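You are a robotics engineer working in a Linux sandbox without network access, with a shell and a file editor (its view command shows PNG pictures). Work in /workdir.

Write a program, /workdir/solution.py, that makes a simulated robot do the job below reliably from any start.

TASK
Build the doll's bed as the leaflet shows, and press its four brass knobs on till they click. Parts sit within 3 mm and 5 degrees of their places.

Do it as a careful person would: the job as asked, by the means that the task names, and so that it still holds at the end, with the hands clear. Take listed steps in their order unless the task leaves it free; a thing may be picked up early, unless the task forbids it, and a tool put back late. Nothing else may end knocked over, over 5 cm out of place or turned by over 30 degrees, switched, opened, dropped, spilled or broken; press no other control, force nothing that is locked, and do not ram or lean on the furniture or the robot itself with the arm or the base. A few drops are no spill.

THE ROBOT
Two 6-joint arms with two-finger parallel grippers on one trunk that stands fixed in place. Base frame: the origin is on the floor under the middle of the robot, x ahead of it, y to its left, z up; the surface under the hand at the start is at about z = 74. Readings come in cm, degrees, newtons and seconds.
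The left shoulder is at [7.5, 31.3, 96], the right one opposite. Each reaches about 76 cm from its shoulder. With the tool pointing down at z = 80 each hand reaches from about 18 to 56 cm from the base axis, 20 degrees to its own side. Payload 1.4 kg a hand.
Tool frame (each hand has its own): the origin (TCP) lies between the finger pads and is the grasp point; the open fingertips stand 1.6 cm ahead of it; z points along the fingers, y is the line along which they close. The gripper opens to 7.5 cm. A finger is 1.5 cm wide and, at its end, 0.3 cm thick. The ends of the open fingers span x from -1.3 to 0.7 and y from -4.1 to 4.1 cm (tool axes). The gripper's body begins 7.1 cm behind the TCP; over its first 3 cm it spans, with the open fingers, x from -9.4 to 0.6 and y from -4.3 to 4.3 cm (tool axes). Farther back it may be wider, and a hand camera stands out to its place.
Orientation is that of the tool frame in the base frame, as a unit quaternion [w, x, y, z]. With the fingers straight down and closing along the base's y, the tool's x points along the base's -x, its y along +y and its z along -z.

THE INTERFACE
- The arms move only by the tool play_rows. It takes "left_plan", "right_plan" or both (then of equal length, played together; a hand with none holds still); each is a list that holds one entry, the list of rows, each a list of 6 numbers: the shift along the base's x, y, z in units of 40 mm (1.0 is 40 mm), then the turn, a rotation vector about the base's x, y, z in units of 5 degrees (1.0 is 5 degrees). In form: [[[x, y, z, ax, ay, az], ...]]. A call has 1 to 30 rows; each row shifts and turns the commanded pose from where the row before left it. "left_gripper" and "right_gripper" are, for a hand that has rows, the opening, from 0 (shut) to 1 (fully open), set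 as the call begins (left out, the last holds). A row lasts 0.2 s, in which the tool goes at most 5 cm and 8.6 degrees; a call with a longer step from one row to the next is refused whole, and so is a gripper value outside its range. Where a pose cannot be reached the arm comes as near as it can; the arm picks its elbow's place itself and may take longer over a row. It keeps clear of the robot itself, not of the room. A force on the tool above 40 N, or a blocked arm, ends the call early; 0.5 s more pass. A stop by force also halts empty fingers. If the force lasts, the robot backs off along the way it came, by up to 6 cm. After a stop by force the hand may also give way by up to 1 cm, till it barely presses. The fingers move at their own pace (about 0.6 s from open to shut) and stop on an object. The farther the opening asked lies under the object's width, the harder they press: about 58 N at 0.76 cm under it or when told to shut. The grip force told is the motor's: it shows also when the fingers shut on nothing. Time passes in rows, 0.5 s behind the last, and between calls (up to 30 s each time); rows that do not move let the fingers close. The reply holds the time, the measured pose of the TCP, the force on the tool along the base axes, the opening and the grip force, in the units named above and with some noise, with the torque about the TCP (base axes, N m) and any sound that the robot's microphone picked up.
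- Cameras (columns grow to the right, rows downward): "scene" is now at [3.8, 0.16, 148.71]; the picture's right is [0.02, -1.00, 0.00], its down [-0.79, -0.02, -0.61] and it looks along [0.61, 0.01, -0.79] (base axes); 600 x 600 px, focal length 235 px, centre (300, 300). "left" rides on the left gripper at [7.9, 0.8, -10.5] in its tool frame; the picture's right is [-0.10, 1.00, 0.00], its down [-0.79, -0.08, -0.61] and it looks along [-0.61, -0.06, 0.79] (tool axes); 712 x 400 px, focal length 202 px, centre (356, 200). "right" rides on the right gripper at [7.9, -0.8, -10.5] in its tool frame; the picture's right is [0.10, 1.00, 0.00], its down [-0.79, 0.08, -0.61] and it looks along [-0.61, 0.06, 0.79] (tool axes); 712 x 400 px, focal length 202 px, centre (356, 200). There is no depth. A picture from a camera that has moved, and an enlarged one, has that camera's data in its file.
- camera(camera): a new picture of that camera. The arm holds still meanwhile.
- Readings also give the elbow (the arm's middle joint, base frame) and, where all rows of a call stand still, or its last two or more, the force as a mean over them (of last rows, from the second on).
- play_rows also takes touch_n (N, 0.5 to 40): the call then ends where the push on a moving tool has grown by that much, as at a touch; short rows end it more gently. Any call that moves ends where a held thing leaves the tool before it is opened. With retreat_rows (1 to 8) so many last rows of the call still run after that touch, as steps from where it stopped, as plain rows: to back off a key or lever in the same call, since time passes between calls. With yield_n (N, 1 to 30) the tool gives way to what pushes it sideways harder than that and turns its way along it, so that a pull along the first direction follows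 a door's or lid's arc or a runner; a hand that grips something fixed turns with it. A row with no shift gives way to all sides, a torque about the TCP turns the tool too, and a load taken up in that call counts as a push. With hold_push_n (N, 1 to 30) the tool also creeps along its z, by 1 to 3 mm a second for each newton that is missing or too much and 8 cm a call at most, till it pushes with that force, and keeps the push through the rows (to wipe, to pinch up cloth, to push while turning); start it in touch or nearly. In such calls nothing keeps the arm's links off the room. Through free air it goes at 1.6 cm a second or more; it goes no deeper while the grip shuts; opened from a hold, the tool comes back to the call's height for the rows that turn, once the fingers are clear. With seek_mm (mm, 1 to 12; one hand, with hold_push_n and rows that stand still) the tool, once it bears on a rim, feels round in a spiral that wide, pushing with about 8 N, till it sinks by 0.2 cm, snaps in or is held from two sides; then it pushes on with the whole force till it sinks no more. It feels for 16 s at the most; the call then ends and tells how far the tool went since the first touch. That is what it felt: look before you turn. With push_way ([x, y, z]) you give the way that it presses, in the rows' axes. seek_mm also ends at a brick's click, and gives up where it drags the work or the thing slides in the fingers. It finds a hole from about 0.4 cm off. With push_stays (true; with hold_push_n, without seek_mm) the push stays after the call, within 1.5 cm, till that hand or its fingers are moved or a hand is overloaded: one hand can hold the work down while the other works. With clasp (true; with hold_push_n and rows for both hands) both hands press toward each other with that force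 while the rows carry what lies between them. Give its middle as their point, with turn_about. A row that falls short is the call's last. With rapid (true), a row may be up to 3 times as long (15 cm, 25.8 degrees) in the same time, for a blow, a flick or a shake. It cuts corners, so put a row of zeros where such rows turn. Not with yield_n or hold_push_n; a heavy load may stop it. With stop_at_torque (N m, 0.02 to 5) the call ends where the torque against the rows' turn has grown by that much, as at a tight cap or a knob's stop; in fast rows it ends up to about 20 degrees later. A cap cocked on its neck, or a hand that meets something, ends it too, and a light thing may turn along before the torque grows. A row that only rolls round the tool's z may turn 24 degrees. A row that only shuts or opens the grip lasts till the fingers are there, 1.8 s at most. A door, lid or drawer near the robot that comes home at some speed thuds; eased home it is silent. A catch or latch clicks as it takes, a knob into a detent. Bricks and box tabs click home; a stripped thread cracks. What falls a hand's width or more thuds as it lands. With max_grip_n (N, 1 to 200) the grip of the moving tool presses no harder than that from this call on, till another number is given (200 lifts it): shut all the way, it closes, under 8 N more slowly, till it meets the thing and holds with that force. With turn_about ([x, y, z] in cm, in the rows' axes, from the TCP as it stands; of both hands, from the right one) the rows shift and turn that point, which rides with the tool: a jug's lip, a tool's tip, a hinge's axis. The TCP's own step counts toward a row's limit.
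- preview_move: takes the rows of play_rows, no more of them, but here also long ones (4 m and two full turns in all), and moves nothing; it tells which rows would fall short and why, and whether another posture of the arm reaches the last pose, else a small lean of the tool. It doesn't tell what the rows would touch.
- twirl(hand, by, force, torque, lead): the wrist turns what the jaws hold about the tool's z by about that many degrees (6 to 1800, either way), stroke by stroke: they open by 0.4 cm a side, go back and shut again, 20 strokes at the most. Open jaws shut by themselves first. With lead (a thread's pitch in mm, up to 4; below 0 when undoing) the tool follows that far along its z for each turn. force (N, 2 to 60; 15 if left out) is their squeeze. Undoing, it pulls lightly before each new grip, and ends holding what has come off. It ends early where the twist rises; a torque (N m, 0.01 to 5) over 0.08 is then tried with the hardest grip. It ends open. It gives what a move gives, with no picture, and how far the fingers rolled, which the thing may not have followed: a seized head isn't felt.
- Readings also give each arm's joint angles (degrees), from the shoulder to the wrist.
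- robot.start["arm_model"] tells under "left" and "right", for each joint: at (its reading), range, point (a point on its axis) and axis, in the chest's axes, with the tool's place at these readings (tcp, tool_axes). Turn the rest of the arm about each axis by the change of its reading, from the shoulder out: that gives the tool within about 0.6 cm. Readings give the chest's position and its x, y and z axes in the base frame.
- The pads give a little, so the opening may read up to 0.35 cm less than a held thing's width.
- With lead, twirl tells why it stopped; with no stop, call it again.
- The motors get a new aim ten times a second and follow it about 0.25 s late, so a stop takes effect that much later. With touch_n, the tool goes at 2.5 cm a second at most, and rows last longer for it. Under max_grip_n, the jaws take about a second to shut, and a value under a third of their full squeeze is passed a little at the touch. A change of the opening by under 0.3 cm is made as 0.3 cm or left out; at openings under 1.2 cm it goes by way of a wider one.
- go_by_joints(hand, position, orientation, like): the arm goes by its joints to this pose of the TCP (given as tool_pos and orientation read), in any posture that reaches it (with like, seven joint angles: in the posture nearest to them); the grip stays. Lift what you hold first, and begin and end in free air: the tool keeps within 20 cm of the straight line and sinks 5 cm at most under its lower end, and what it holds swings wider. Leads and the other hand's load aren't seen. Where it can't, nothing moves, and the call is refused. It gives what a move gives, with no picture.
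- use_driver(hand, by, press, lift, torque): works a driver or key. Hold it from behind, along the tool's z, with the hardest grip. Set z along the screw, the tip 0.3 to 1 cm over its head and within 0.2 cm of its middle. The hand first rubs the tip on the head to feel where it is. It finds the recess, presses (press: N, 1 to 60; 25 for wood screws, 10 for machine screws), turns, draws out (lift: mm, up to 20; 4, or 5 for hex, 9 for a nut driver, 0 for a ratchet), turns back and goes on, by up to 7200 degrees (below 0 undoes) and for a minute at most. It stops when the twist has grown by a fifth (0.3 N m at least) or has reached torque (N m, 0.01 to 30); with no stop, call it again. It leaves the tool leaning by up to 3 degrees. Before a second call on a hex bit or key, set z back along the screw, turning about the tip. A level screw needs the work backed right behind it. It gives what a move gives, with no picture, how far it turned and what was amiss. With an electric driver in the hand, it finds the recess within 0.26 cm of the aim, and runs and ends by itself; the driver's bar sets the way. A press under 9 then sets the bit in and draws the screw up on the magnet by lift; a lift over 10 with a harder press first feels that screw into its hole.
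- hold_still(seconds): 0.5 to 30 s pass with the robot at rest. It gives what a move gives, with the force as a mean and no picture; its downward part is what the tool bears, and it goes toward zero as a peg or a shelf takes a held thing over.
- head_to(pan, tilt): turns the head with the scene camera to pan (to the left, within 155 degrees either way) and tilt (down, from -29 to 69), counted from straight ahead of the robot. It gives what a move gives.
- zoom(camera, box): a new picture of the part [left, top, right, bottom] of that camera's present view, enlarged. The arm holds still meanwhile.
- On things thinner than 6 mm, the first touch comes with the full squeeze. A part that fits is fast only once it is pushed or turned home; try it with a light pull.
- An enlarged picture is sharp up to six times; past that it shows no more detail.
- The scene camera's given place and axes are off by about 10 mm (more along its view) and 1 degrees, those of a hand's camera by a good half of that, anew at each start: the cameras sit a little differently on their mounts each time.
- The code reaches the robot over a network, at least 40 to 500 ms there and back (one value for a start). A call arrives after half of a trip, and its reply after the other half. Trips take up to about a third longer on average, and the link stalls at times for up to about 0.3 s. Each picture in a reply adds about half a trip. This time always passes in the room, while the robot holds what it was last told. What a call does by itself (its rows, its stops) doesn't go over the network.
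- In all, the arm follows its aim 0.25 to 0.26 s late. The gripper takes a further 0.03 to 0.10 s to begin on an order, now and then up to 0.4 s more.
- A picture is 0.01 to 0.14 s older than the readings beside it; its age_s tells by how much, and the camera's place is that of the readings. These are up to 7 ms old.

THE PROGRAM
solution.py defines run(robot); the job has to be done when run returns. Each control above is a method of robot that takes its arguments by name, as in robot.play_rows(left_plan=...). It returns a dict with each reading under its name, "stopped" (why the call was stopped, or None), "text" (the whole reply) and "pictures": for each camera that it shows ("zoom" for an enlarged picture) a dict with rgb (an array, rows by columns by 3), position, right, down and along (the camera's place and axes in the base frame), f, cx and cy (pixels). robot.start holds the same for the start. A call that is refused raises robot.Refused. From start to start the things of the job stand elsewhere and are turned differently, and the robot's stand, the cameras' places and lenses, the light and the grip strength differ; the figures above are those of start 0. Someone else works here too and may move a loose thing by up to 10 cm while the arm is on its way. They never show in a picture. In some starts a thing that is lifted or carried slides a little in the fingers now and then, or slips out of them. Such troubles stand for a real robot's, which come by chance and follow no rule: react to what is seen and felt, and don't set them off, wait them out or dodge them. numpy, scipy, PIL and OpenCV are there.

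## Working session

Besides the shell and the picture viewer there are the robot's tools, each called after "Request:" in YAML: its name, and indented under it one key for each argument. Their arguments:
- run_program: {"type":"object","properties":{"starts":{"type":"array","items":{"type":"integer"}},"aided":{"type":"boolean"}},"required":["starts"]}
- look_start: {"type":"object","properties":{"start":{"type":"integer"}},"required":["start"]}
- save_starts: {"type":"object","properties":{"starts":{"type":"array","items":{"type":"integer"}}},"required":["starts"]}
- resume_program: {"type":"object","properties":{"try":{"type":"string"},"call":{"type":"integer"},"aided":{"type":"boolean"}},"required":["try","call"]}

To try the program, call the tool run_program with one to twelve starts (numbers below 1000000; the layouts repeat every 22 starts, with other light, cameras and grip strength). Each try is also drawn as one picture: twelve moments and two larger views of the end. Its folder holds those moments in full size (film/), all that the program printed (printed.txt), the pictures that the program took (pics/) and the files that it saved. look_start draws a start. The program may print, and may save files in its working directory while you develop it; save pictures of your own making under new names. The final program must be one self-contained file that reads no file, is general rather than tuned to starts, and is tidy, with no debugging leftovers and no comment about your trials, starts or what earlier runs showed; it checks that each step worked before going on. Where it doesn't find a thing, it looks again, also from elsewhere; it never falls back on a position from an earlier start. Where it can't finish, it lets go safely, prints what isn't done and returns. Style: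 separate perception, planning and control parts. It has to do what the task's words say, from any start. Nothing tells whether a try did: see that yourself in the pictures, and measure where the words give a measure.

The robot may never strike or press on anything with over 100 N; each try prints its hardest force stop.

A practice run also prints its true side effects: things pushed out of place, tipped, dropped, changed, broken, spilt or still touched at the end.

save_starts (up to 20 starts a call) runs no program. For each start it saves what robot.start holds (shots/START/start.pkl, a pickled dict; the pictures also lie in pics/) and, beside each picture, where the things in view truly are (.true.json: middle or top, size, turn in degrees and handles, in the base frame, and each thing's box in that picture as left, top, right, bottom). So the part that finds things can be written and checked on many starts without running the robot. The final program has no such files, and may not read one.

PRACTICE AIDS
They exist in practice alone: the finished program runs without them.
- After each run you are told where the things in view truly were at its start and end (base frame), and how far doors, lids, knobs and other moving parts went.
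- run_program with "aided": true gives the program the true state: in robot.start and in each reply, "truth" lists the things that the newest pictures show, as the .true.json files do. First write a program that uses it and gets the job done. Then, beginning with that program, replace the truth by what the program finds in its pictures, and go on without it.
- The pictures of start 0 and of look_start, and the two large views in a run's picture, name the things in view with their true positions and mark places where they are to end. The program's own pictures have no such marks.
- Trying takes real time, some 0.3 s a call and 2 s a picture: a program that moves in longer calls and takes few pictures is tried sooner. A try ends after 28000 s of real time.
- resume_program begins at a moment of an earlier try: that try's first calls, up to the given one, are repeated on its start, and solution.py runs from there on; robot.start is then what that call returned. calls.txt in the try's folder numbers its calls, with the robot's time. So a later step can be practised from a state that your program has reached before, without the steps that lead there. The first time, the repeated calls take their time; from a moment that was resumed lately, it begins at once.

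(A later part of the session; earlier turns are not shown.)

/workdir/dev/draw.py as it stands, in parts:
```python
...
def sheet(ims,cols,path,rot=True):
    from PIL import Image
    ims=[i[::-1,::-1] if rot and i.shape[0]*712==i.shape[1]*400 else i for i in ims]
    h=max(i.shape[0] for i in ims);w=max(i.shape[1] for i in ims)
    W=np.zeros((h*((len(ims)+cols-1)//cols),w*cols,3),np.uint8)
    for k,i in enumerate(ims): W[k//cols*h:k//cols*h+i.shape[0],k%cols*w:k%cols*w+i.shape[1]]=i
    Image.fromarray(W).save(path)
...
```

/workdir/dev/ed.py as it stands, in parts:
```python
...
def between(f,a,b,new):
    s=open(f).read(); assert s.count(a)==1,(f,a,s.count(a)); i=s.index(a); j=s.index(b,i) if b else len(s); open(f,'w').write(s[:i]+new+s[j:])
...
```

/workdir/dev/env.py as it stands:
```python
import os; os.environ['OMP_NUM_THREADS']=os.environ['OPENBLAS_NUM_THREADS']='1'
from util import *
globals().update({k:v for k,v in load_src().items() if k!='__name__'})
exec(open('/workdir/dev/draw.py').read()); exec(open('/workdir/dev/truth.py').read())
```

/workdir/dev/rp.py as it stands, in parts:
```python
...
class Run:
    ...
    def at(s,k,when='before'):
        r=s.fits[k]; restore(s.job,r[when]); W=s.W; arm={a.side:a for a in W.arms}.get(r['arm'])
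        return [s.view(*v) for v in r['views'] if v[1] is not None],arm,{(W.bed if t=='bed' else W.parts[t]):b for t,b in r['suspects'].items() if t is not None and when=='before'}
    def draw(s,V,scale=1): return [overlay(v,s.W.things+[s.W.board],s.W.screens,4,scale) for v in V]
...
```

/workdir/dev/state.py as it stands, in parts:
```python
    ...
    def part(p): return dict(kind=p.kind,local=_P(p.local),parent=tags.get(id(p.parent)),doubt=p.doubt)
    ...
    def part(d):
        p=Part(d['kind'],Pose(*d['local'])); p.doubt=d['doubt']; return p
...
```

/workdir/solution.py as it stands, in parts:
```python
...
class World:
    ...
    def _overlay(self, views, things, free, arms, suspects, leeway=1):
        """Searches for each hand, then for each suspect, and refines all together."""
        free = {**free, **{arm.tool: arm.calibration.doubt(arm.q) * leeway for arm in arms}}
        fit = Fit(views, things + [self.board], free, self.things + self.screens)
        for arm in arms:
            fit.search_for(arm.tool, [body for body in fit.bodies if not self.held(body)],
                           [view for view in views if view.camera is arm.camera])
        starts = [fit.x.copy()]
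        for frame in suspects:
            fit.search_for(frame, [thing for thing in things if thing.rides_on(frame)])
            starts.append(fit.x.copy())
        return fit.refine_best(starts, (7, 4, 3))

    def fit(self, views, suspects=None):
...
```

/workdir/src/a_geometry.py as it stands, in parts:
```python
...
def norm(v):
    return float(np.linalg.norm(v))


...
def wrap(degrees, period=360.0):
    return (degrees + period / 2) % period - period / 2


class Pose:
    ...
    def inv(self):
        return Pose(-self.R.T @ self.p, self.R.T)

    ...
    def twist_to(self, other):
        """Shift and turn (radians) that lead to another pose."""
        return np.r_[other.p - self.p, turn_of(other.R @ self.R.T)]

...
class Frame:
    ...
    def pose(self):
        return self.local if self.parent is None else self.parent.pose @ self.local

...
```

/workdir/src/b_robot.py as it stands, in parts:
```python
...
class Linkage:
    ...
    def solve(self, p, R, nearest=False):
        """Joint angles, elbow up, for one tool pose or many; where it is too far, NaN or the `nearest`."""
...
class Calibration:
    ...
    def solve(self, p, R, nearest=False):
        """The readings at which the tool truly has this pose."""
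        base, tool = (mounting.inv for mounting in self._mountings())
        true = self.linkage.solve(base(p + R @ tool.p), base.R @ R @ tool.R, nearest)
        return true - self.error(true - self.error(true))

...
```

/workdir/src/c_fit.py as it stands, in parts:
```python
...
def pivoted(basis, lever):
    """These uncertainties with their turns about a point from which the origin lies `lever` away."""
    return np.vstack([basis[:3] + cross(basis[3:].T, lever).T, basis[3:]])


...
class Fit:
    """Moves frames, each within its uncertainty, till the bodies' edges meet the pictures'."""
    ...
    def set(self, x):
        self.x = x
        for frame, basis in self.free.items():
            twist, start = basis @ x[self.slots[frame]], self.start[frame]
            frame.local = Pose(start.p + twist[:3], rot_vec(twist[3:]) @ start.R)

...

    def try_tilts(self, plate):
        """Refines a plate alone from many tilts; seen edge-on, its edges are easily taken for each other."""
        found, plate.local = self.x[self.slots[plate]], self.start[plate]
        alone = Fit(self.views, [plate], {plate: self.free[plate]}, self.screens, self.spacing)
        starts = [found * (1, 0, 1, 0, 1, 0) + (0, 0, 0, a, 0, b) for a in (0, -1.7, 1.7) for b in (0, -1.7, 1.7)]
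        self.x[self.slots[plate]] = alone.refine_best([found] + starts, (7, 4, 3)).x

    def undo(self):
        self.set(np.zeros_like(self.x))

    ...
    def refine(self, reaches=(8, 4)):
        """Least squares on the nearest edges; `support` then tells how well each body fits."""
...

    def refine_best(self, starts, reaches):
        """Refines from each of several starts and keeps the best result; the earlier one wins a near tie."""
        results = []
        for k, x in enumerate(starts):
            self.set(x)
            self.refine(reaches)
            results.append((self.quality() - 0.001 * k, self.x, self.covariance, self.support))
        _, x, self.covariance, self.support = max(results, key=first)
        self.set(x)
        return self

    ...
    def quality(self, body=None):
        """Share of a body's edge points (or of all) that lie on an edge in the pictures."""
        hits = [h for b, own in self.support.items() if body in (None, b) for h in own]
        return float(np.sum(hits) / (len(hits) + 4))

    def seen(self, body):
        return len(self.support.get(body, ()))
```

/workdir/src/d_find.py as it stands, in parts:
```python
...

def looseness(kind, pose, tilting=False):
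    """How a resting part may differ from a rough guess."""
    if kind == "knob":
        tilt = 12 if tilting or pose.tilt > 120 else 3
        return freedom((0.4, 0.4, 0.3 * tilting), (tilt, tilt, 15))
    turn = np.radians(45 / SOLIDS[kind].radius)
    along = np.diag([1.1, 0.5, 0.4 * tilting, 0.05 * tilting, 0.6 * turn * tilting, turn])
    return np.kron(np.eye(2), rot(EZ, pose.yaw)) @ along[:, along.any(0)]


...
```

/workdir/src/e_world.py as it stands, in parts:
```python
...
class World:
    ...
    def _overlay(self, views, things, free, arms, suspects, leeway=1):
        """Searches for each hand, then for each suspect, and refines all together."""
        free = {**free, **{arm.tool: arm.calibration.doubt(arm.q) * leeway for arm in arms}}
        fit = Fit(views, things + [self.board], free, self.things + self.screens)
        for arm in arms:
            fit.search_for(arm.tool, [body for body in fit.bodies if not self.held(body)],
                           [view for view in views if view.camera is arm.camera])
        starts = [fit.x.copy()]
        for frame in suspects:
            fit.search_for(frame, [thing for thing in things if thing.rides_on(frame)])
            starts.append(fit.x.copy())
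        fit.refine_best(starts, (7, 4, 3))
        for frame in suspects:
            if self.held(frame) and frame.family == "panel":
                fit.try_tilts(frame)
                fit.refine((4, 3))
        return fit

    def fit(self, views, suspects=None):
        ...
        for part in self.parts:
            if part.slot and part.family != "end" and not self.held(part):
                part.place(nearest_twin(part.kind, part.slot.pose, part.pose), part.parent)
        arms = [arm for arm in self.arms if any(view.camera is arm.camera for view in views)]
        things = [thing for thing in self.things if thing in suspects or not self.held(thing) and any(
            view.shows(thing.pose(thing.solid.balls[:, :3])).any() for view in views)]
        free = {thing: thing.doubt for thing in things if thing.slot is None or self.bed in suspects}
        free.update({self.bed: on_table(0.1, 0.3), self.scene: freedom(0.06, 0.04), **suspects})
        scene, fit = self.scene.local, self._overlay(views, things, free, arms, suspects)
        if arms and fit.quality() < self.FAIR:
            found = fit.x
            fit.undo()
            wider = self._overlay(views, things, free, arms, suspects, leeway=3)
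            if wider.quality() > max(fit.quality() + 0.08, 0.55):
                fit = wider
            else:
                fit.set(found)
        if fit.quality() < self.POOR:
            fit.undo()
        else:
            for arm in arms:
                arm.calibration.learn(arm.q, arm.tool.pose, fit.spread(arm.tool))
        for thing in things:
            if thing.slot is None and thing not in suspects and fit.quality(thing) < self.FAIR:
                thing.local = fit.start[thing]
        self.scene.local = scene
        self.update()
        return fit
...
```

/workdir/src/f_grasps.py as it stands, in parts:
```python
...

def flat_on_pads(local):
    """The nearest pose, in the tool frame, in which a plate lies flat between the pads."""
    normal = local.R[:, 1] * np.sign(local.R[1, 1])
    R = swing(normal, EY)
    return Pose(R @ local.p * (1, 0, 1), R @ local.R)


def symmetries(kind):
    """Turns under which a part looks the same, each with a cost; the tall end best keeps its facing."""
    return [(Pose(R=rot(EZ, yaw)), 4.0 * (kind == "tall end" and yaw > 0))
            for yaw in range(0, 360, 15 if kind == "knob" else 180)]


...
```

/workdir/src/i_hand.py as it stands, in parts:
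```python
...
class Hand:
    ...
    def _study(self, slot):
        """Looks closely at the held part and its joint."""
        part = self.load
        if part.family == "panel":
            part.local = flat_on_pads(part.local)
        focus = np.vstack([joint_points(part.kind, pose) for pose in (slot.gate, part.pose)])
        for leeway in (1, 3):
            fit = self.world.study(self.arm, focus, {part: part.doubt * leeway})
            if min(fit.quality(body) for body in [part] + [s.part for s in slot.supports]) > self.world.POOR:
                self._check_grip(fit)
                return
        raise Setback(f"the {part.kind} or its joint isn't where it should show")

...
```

```bash
cd /workdir; cat > /tmp/e2.py <<'EOF'
import sys; sys.path.insert(0,'dev'); from ed import *
between(F,'    def try_tilts(self, plate):','    def undo(self):','''    def try_tilts(self, plate, known):
        """Refines a plate from a pose known earlier and from many tilts; seen edge-on, its edges look alike."""
        found, plate.local = self.x[self.slots[plate]], self.start[plate]
        alone = Fit(self.views, [plate], {plate: self.free[plate]}, self.screens, self.spacing)
        known = np.linalg.solve(self.free[plate], plate.local.twist_to(known))
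        tilts = sorted(itertools.product(np.arange(-2, 3) * 0.8, repeat=2), key=norm)[:21]
        starts = [known] + [known * (1, 0, 1, 0, 1, 0) + (0, 0, 0, a, 0, b) for a, b in tilts] + [found]
        self.x[self.slots[plate]] = alone.refine_best(starts, (7, 4, 3)).x
        self.set(self.x)
        self.refine((4, 3))

''')
sub(W,'''        fit.refine_best(starts, (7, 4, 3))
        for frame in suspects:
            if self.held(frame) and frame.family == "panel":
                fit.try_tilts(frame)
                fit.refine((4, 3))
        return fit
''','''        return fit.refine_best(starts, (7, 4, 3))
''')
sub(W,'''        scene, fit = self.scene.local, self._overlay(views, things, free, arms, suspects)
''','''        plates = {part: part.local for part in suspects if self.held(part) and part.family == "panel"}
        for plate in plates:
            plate.local = flat_on_pads(plate.local)
        scene, fit = self.scene.local, self._overlay(views, things, free, arms, suspects)
''')
sub(W,'''                fit.set(found)
''','''                fit.set(found)
        for plate, known in plates.items():
            fit.try_tilts(plate, known)
''')
sub(H,'''        if part.family == "panel":
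            part.local = flat_on_pads(part.local)
''','')
s=open(G).read(); i=s.index('def flat_on_pads'); j=s.index('def symmetries'); blk=s[i:j]; open(G,'w').write(s[:i]+s[j:])
sub(D,'def looseness(',blk+'def looseness(')
EOF
python /tmp/e2.py; grep -n "def twist_to" -A5 src/a_geometry.py; grep -n "def norm" -A3 src/a_geometry.py; grep -n "^norm\|import" src/a_geometry.py; cat > dev/pan3.py <<'EOF'
from rp import *
import time
def desc(l):
    n=l.R[:,1]*np.sign(l.R[1,1]); return np.array([np.degrees(n[0]),np.degrees(n[2]),*(l(np.array([[-7.8,0,0],[7.8,0,0]]))[:,1])])
for d in sorted(sum([glob.glob('/workdir/runs/'+g) for g in sys.argv[1:]],[])):
    r=Run(os.path.basename(d)); W=r.W; res=collections.defaultdict(list); t=time.time(); prev={}
    for k,f in r.fits.items():
        held=[(i,p) for i,p in enumerate(f['before']['parts']) if 'panel' in p['kind'] and p['parent'] in('left','right')]
        if not held or held[0][0] not in f['suspects'] or len(res[held[0][1]['kind']])>=8: continue
        V,a,S=r.at(k,'after'); part=W.parts[held[0][0]]; old=desc(part.local)
        V,a,S=r.at(k); part=W.parts[held[0][0]]; S[part]=pivoted(Hand.PLATE_IN_GRIP,part.local.p); part.local=prev.get(part.kind,part.local)
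        fit=W.fit(V,S); res[part.kind].append(np.r_[old,desc(part.local),fit.quality(part)]); prev[part.kind]=part.local
    for kind,x in res.items():
        x=np.array(x); m=np.median(x,0); dev=np.abs(x-m).max(0)
        print(os.path.basename(d),kind[:5],len(x),'old',m[:4].round(2),'dev',dev[2:4].round(2),'| new',m[4:8].round(2),'dev',dev[6:8].round(2),'q%.2f'%x[:,8].min(),'%.0fs'%(time.time()-t),flush=True)
EOF
cd dev; (python pan3.py '046_start14*' '045_start137' > /tmp/a.txt 2>&1 & python pan3.py '046_start15*' '046_start16*' > /tmp/b.txt 2>&1; wait); cat /tmp/a.txt /tmp/b.txt
```

```text
103:    def twist_to(self, other):
104-        """Shift and turn (radians) that lead to another pose."""
105-        return np.r_[other.p - self.p, turn_of(other.R @ self.R.T)]
106-
107-    def gap_to(self, other):
108-        """Distance and angle to another pose."""
31:def norm(v):
32-    return float(np.linalg.norm(v))
33-
34-
6:import collections
7:import contextlib
8:import functools
9:import itertools
11:import cv2
12:import numpy as np
13:from scipy import ndimage, optimize, sparse
14:from scipy.spatial import ConvexHull
15:from scipy.spatial.transform import Rotation
045_start137 tall  5 old [ 1.28 -1.02 -0.28  0.07] dev [0.1  0.03] | new [ 1.11 -1.01 -0.28  0.07] dev [0.13 0.15] q0.68 33s
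045_start137 short 4 old [ 0.06  0.52 -0.04 -0.07] dev [0.03 0.05] | new [ 0.06  0.55 -0.04 -0.07] dev [0.02 0.05] q0.81 33s
046_start143 tall  8 old [-0.6   0.32  0.14 -0.02] dev [0.02 0.04] | new [-0.63  0.32  0.14 -0.02] dev [0.02 0.04] q0.85 46s
046_start143 short 5 old [-0.52  1.03  0.04 -0.17] dev [0.02 0.04] | new [-0.56  1.02  0.04 -0.18] dev [0.03 0.01] q0.79 46s
046_start144 tall  6 old [ 0.59 -0.21 -0.15  0.01] dev [0.13 0.02] | new [ 0.99 -0.64 -0.13  0.18] dev [0.01 0.48] q0.80 42s
046_start144 short 4 old [ 0.85 -0.18 -0.12  0.12] dev [0.09 0.02] | new [ 0.86 -0.18 -0.12  0.12] dev [0.09 0.03] q0.75 42s
046_start145 tall  8 old [-0.58 -0.62 -0.08 -0.08] dev [0.46 0.05] | new [-1.56  0.74  0.36 -0.08] dev [0.02 0.02] q0.84 53s
046_start145 short 5 old [-1.36  0.96  0.23 -0.19] dev [0.05 0.04] | new [-1.39  0.95  0.24 -0.19] dev [0.05 0.04] q0.79 53s
046_start148 tall  4 old [-0.87  0.6   0.23 -0.06] dev [0.02 0.02] | new [-0.88  0.59  0.23 -0.06] dev [0.01 0.02] q0.86 48s
046_start148 short 8 old [-0.83  0.77  0.14 -0.14] dev [0.07 0.06] | new [-0.83  0.78  0.13 -0.14] dev [0.07 0.07] q0.82 48s
046_start149 tall  4 old [ 0.21 -0.53 -0.02  0.13] dev [0.01 0.03] | new [ 0.19 -0.54 -0.02  0.13] dev [0.01 0.03] q0.87 36s
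046_start149 short 5 old [ 0.06 -0.3   0.02  0.07] dev [0.03 0.02] | new [ 0.08 -0.36  0.03  0.07] dev [0.02 0.03] q0.80 36s
046_start150 tall  4 old [ 0.2  -0.08 -0.04  0.01] dev [0.03 0.02] | new [ 0.22 -0.12 -0.04  0.02] dev [0.04 0.02] q0.88 35s
046_start150 short 5 old [-0.18 -0.12  0.02 -0.02] dev [0.05 0.03] | new [-0.17 -0.05  0.02 -0.02] dev [0.04 0.03] q0.81 35s
046_start151 tall  4 old [-0.39 -0.41 -0.05  0.01] dev [0.08 0.08] | new [ 0.16 -1.28  0.04  0.32] dev [0.07 0.36] q0.71 44s
046_start151 short 7 old [-0.58  0.46  0.06 -0.12] dev [0.02 0.03] | new [-0.58  0.51  0.06 -0.12] dev [0.18 0.29] q0.76 44s
046_start152 tall  8 old [-1.12 -1.17  0.    0.08] dev [0.34 0.13] | new [-1.1   0.2   0.31  0.12] dev [0.03 0.06] q0.85 23s
046_start153 tall  5 old [-0.24 -0.1   0.07  0.06] dev [0.02 0.03] | new [-0.22 -0.1   0.07  0.07] dev [0.02 0.03] q0.86 48s
046_start153 short 7 old [-0.3   0.18  0.04 -0.05] dev [0.02 0.07] | new [-0.27  0.16  0.04 -0.06] dev [0.02 0.08] q0.82 48s
046_start161 tall  5 old [-0.66  0.32  0.13 -0.07] dev [0.04 0.03] | new [-0.64  0.25  0.13 -0.06] dev [0.04 0.01] q0.90 50s
046_start161 short 7 old [-0.45  0.17  0.08 -0.05] dev [0.02 0.08] | new [-0.47  0.38  0.08 -0.08] dev [0.04 0.2 ] q0.82 50s
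046_start164 tall  5 old [-0.65  0.3   0.17 -0.01] dev [0.02 0.05] | new [-0.64  0.28  0.18 -0.01] dev [0.01 0.06] q0.83 41s
046_start164 short 5 old [-0.57  0.53  0.11 -0.07] dev [0.01 0.  ] | new [-0.57  0.53  0.11 -0.08] dev [0.01 0.01] q0.83 41s
```

```bash
cd /workdir; cat > /tmp/e3.py <<'EOF'
import sys; sys.path.insert(0,'dev'); from ed import *
sub(F,'''    def refine_best(self, starts, reaches):
        """Refines from each of several starts and keeps the best result; the earlier one wins a near tie."""
''','''    def refine_best(self, starts, reaches, caution=0.0):
        """Refines from each of several starts and keeps the best result.

        The earlier one wins a near tie; with `caution`, also the one that strays least from what was expected.
        """
''')
sub(F,'''            results.append((self.quality() - 0.001 * k, self.x, self.covariance, self.support))
''','''            merit = self.quality() - 0.001 * k - caution * self.x @ self.x
            results.append((merit, self.x, self.covariance, self.support))
''')
sub(F,'alone.refine_best(starts, (7, 4, 3)).x','alone.refine_best(starts, (7, 4, 3), caution=0.008).x')
EOF
python /tmp/e3.py; cd dev; (python pan3.py '046_start144' '046_start145' '045_start137' '045_start13[2-5]' > /tmp/a.txt 2>&1 & python pan3.py '046_start15[12]' '046_start161' '045_start14*' > /tmp/b.txt 2>&1; wait); cat /tmp/a.txt /tmp/b.txt
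```

```text
045_start132 tall  8 old [-0.31 -0.07  0.07  0.02] dev [0.05 0.02] | new [-0.32 -0.08  0.07  0.03] dev [0.05 0.02] q0.85 50s
045_start132 short 5 old [-0.18  0.46  0.02 -0.06] dev [0.01 0.02] | new [-0.18  0.5   0.02 -0.07] dev [0.   0.01] q0.81 50s
045_start133 tall  5 old [ 0.39 -0.22 -0.06  0.05] dev [0.01 0.03] | new [ 0.36 -0.18 -0.06  0.04] dev [0.01 0.04] q0.87 53s
045_start133 short 8 old [ 0.28  0.03 -0.05  0.02] dev [0.04 0.06] | new [ 0.08 -0.02 -0.02 -0.  ] dev [0.08 0.07] q0.82 53s
045_start134 tall  6 old [ 0.19 -0.21 -0.04  0.04] dev [0.01 0.05] | new [ 0.21 -0.22 -0.04  0.04] dev [0.   0.02] q0.88 42s
045_start134 short 4 old [ 0.12  0.33 -0.04 -0.02] dev [0.01 0.03] | new [ 0.12  0.34 -0.04 -0.03] dev [0.02 0.03] q0.80 42s
045_start135 tall  4 old [ 0.28 -0.42 -0.06  0.08] dev [0.01 0.03] | new [ 0.27 -0.43 -0.06  0.08] dev [0.01 0.04] q0.86 37s
045_start135 short 5 old [ 0.41  0.06 -0.04  0.07] dev [0.04 0.03] | new [ 0.43  0.15 -0.04  0.07] dev [0.04 0.02] q0.77 37s
045_start137 tall  5 old [ 1.28 -1.02 -0.28  0.07] dev [0.1  0.03] | new [ 1.06 -1.01 -0.28  0.08] dev [0.13 0.14] q0.71 34s
045_start137 short 4 old [ 0.06  0.52 -0.04 -0.07] dev [0.03 0.05] | new [ 0.06  0.55 -0.04 -0.07] dev [0.02 0.05] q0.81 34s
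046_start144 tall  6 old [ 0.59 -0.21 -0.15  0.01] dev [0.13 0.02] | new [ 0.97 -0.64 -0.14  0.18] dev [0.01 0.25] q0.80 42s
046_start144 short 4 old [ 0.85 -0.18 -0.12  0.12] dev [0.09 0.02] | new [ 0.86 -0.18 -0.12  0.12] dev [0.09 0.03] q0.75 42s
046_start145 tall  8 old [-0.58 -0.62 -0.08 -0.08] dev [0.46 0.05] | new [-1.56  0.74  0.36 -0.08] dev [0.02 0.02] q0.84 54s
046_start145 short 5 old [-1.36  0.96  0.23 -0.19] dev [0.05 0.04] | new [-1.39  0.95  0.24 -0.19] dev [0.05 0.04] q0.79 54s
045_start140 tall  4 old [-0.55  0.22  0.14 -0.02] dev [0.01 0.02] | new [-0.54  0.22  0.14 -0.01] dev [0.02 0.03] q0.89 33s
045_start140 short 4 old [-0.41  0.19  0.09 -0.04] dev [0.01 0.02] | new [-0.42  0.19  0.09 -0.04] dev [0.01 0.02] q0.88 33s
045_start141 tall  6 old [ 0.15 -0.24 -0.05  0.03] dev [0.01 0.04] | new [ 0.15 -0.24 -0.05  0.03] dev [0.01 0.04] q0.88 43s
045_start141 short 5 old [ 0.12  0.19 -0.04 -0.01] dev [0.03 0.01] | new [ 0.2   0.36 -0.05 -0.01] dev [0.03 0.02] q0.81 43s
045_start142 tall  5 old [ 0.1  -0.16 -0.02  0.03] dev [0.02 0.05] | new [ 0.11 -0.16 -0.02  0.03] dev [0.02 0.05] q0.88 42s
045_start142 short 5 old [ 0.31  0.02 -0.04  0.04] dev [0.02 0.03] | new [ 0.32  0.01 -0.04  0.03] dev [0.01 0.03] q0.82 42s
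045_start147 tall  7 old [-0.77  0.48  0.18 -0.06] dev [0.02 0.07] | new [-0.7   0.51  0.18 -0.07] dev [0.04 0.05] q0.83 46s
045_start147 short 4 old [-0.61  0.5   0.1  -0.1 ] dev [0.   0.03] | new [-0.62  0.49  0.1  -0.1 ] dev [0.   0.03] q0.84 46s
046_start151 tall  4 old [-0.39 -0.41 -0.05  0.01] dev [0.08 0.08] | new [ 0.28 -0.01 -0.12 -0.01] dev [0.15 0.03] q0.61 43s
046_start151 short 7 old [-0.58  0.46  0.06 -0.12] dev [0.02 0.03] | new [-0.58  0.5   0.06 -0.12] dev [0.02 0.04] q0.76 43s
046_start152 tall  8 old [-1.12 -1.17  0.    0.08] dev [0.34 0.13] | new [-1.1   0.2   0.31  0.12] dev [0.03 0.06] q0.85 23s
046_start161 tall  5 old [-0.66  0.32  0.13 -0.07] dev [0.04 0.03] | new [-0.64  0.25  0.13 -0.06] dev [0.04 0.01] q0.90 49s
046_start161 short 7 old [-0.45  0.17  0.08 -0.05] dev [0.02 0.08] | new [-0.47  0.38  0.08 -0.08] dev [0.04 0.2 ] q0.82 49s
```

```bash
cd /workdir/dev; cat > /tmp/v.py <<'EOF'
import sys; sys.path.insert(0,'/workdir/dev')
from rp import *
ims=[]
for name,k in (('046_start151',105),('046_start144',103)):
    r=Run(name); W=r.W
    V,a,S=r.at(k); part=[p for p in S if getattr(p,'family','')=='panel'][0]; S[part]=pivoted(Hand.PLATE_IN_GRIP,part.local.p)
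    fit=W.fit(V,S); print(fit.quality(part))
    ims+=r.draw([V[0],V[3],V[2]])
sheet([ims[i] for i in (0,3,1,4,2,5)],2,'/tmp/l.png')
EOF
python /tmp/v.py
```

```text
0.765029973870229
0.8396577223927695
```

View /tmp/l.png

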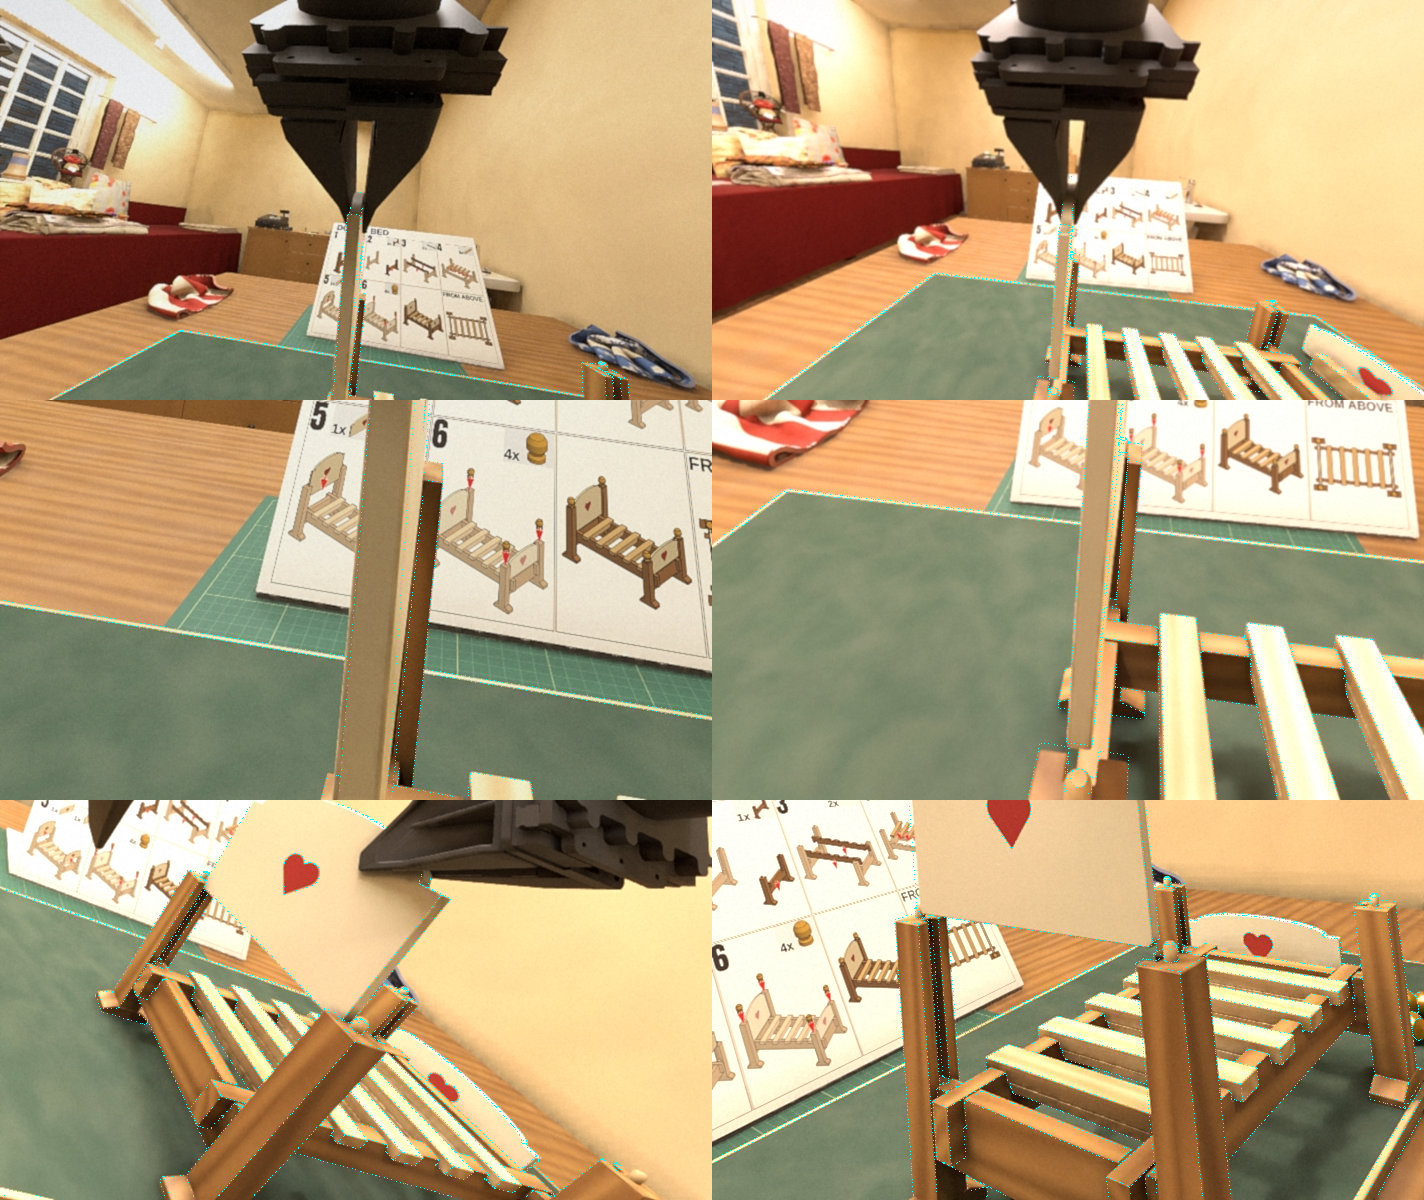

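```bash
cd /workdir/dev; cat > /tmp/v.py <<'EOF'
import sys; sys.path.insert(0,'/workdir/dev')
from rp import *
for name,ks in (('046_start152',(1,84,85,117,118,120,121,125,140,150,200,250)),('046_start145',(1,102,103,135,136,140,148,151,157,165,170))):
    r=Run(name); W=r.W
    for k in ks:
        if k not in r.fits: continue
        V,a,S=r.at(k,'after'); h=W.holder
        if h is None: continue
        q=Fit(V,[h],{h:h.doubt*0.001},W.things+W.screens).refine((4,3))
        print(name,k,h.pose.p.round(2),round(h.pose.yaw,1),'q%.2f/%d'%(q.quality(),q.seen(h)),[ (p.kind[:2],h.pose.inv(p.pose.p).round(2).tolist(),round(wrap(p.pose.yaw-h.pose.yaw,180),1)) for p in W.parts if p.family=='panel' and norm(p.pose.p-h.pose.p)<8])
EOF
python /tmp/v.py
```

```text
046_start152 1 [ 47.46 -34.07  74.9 ] 179.3 q0.00/0 [('ta', [-0.12, 2.8, 0.6], 1.1), ('sh', [-0.09, -2.34, 0.6], -0.4)]
046_start152 84 [ 47.15 -33.53  74.9 ] 178.2 q0.58/100 [('ta', [-0.31, 2.72, 0.6], 0.2), ('sh', [-0.2, -2.29, 0.6], 0.4)]
046_start152 85 [ 47.15 -33.53  74.9 ] 178.2 q0.26/24 [('sh', [-0.22, -2.05, 0.6], 1.2)]
046_start152 117 [ 47.43 -33.7   74.9 ] 178.4 q0.73/65 [('sh', [-0.0, -2.45, 0.6], 0.0), ('ta', [0.77, 3.0, 4.45], 0.9)]
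046_start152 118 [ 47.5  -33.75  74.9 ] 178.6 q0.79/316 [('sh', [-0.01, -2.48, 0.6], -0.1), ('ta', [1.02, 2.82, 4.56], -0.7)]
046_start152 120 [ 47.51 -33.74  74.9 ] 178.7 q0.72/294 [('sh', [-0.02, -2.5, 0.6], -0.4), ('ta', [-0.0, 2.76, 3.2], 0.7)]
046_start152 121 [ 47.53 -33.73  74.9 ] 178.7 q0.74/301 [('sh', [-0.01, -2.5, 0.6], -0.3), ('ta', [-0.18, 2.8, 2.86], 0.7)]
046_start152 125 [ 47.55 -33.75  74.9 ] 178.6 q0.71/292 [('sh', [-0.01, -2.5, 0.6], -0.2), ('ta', [-0.11, 2.82, 2.85], 0.7)]
046_start152 140 [ 47.62 -33.75  74.9 ] 178.9 q0.72/298 [('sh', [-0.0, -2.5, 0.6], -0.3), ('ta', [-0.05, 2.8, 3.18], 0.4)]
046_start152 150 [ 47.67 -33.77  74.9 ] 179.0 q0.77/311 [('sh', [-0.02, -2.49, 0.6], -0.0), ('ta', [-0.3, 2.91, 5.22], 0.4)]
046_start152 200 [ 47.88 -33.8   74.9 ] 179.9 q0.73/282 [('sh', [-0.02, -2.5, 0.6], -0.2), ('ta', [0.22, 2.78, 2.87], -0.7)]
046_start152 250 [ 48.11 -33.85  74.9 ] -179.4 q0.75/281 [('sh', [-0.01, -2.49, 0.6], -0.1), ('ta', [0.32, 2.8, 2.96], -1.2)]
046_start145 1 [ 48.69 -43.32  74.9 ] 179.1 q0.50/24 [('ta', [0.03, 2.6, 0.6], 1.5), ('sh', [0.07, -2.44, 0.6], 0.3)]
046_start145 102 [ 48.49 -42.9   74.9 ] 179.3 q0.76/68 [('ta', [-0.16, 2.68, 0.6], -0.4), ('sh', [-0.12, -2.33, 0.6], -0.4)]
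046_start145 103 [ 48.49 -42.9   74.9 ] 179.3 q0.28/86 [('sh', [-0.13, -2.1, 0.6], -0.1)]
046_start145 135 [ 48.56 -43.21  74.9 ] 178.4 q0.70/31 [('sh', [-0.09, -2.38, 0.6], 0.6), ('ta', [0.83, 2.29, 4.33], 1.3)]
046_start145 136 [ 48.6  -43.13  74.9 ] 178.7 q0.83/432 [('sh', [-0.02, -2.48, 0.6], 0.1), ('ta', [1.23, 2.27, 4.42], -1.0)]
046_start145 140 [ 48.61 -43.12  74.9 ] 178.8 q0.83/374 [('sh', [-0.02, -2.49, 0.6], -0.2), ('ta', [-0.38, 2.75, 5.22], 1.3)]
046_start145 148 [ 48.61 -43.13  74.9 ] 178.8 q0.81/352 [('sh', [-0.03, -2.48, 0.6], -0.0), ('ta', [-0.02, 2.75, 2.85], 1.1)]
046_start145 151 [ 48.64 -43.14  74.9 ] 178.8 q0.83/347 [('sh', [-0.02, -2.48, 0.6], 0.1), ('ta', [0.14, 2.64, 2.81], 1.1)]
046_start145 157 [ 48.68 -43.16  74.9 ] 179.0 q0.83/364 [('sh', [-0.03, -2.49, 0.6], -0.2), ('ta', [-0.27, 2.84, 5.23], 0.8)]
046_start145 165 [ 48.68 -43.16  74.9 ] 178.9 q0.83/350 [('sh', [-0.02, -2.49, 0.6], 0.0), ('ta', [0.07, 2.75, 3.16], 0.8)]
046_start145 170 [ 48.69 -43.16  74.9 ] 178.9 q0.82/337 [('sh', [-0.02, -2.49, 0.6], 0.1), ('ta', [0.12, 2.68, 3.06], 0.8)]
```

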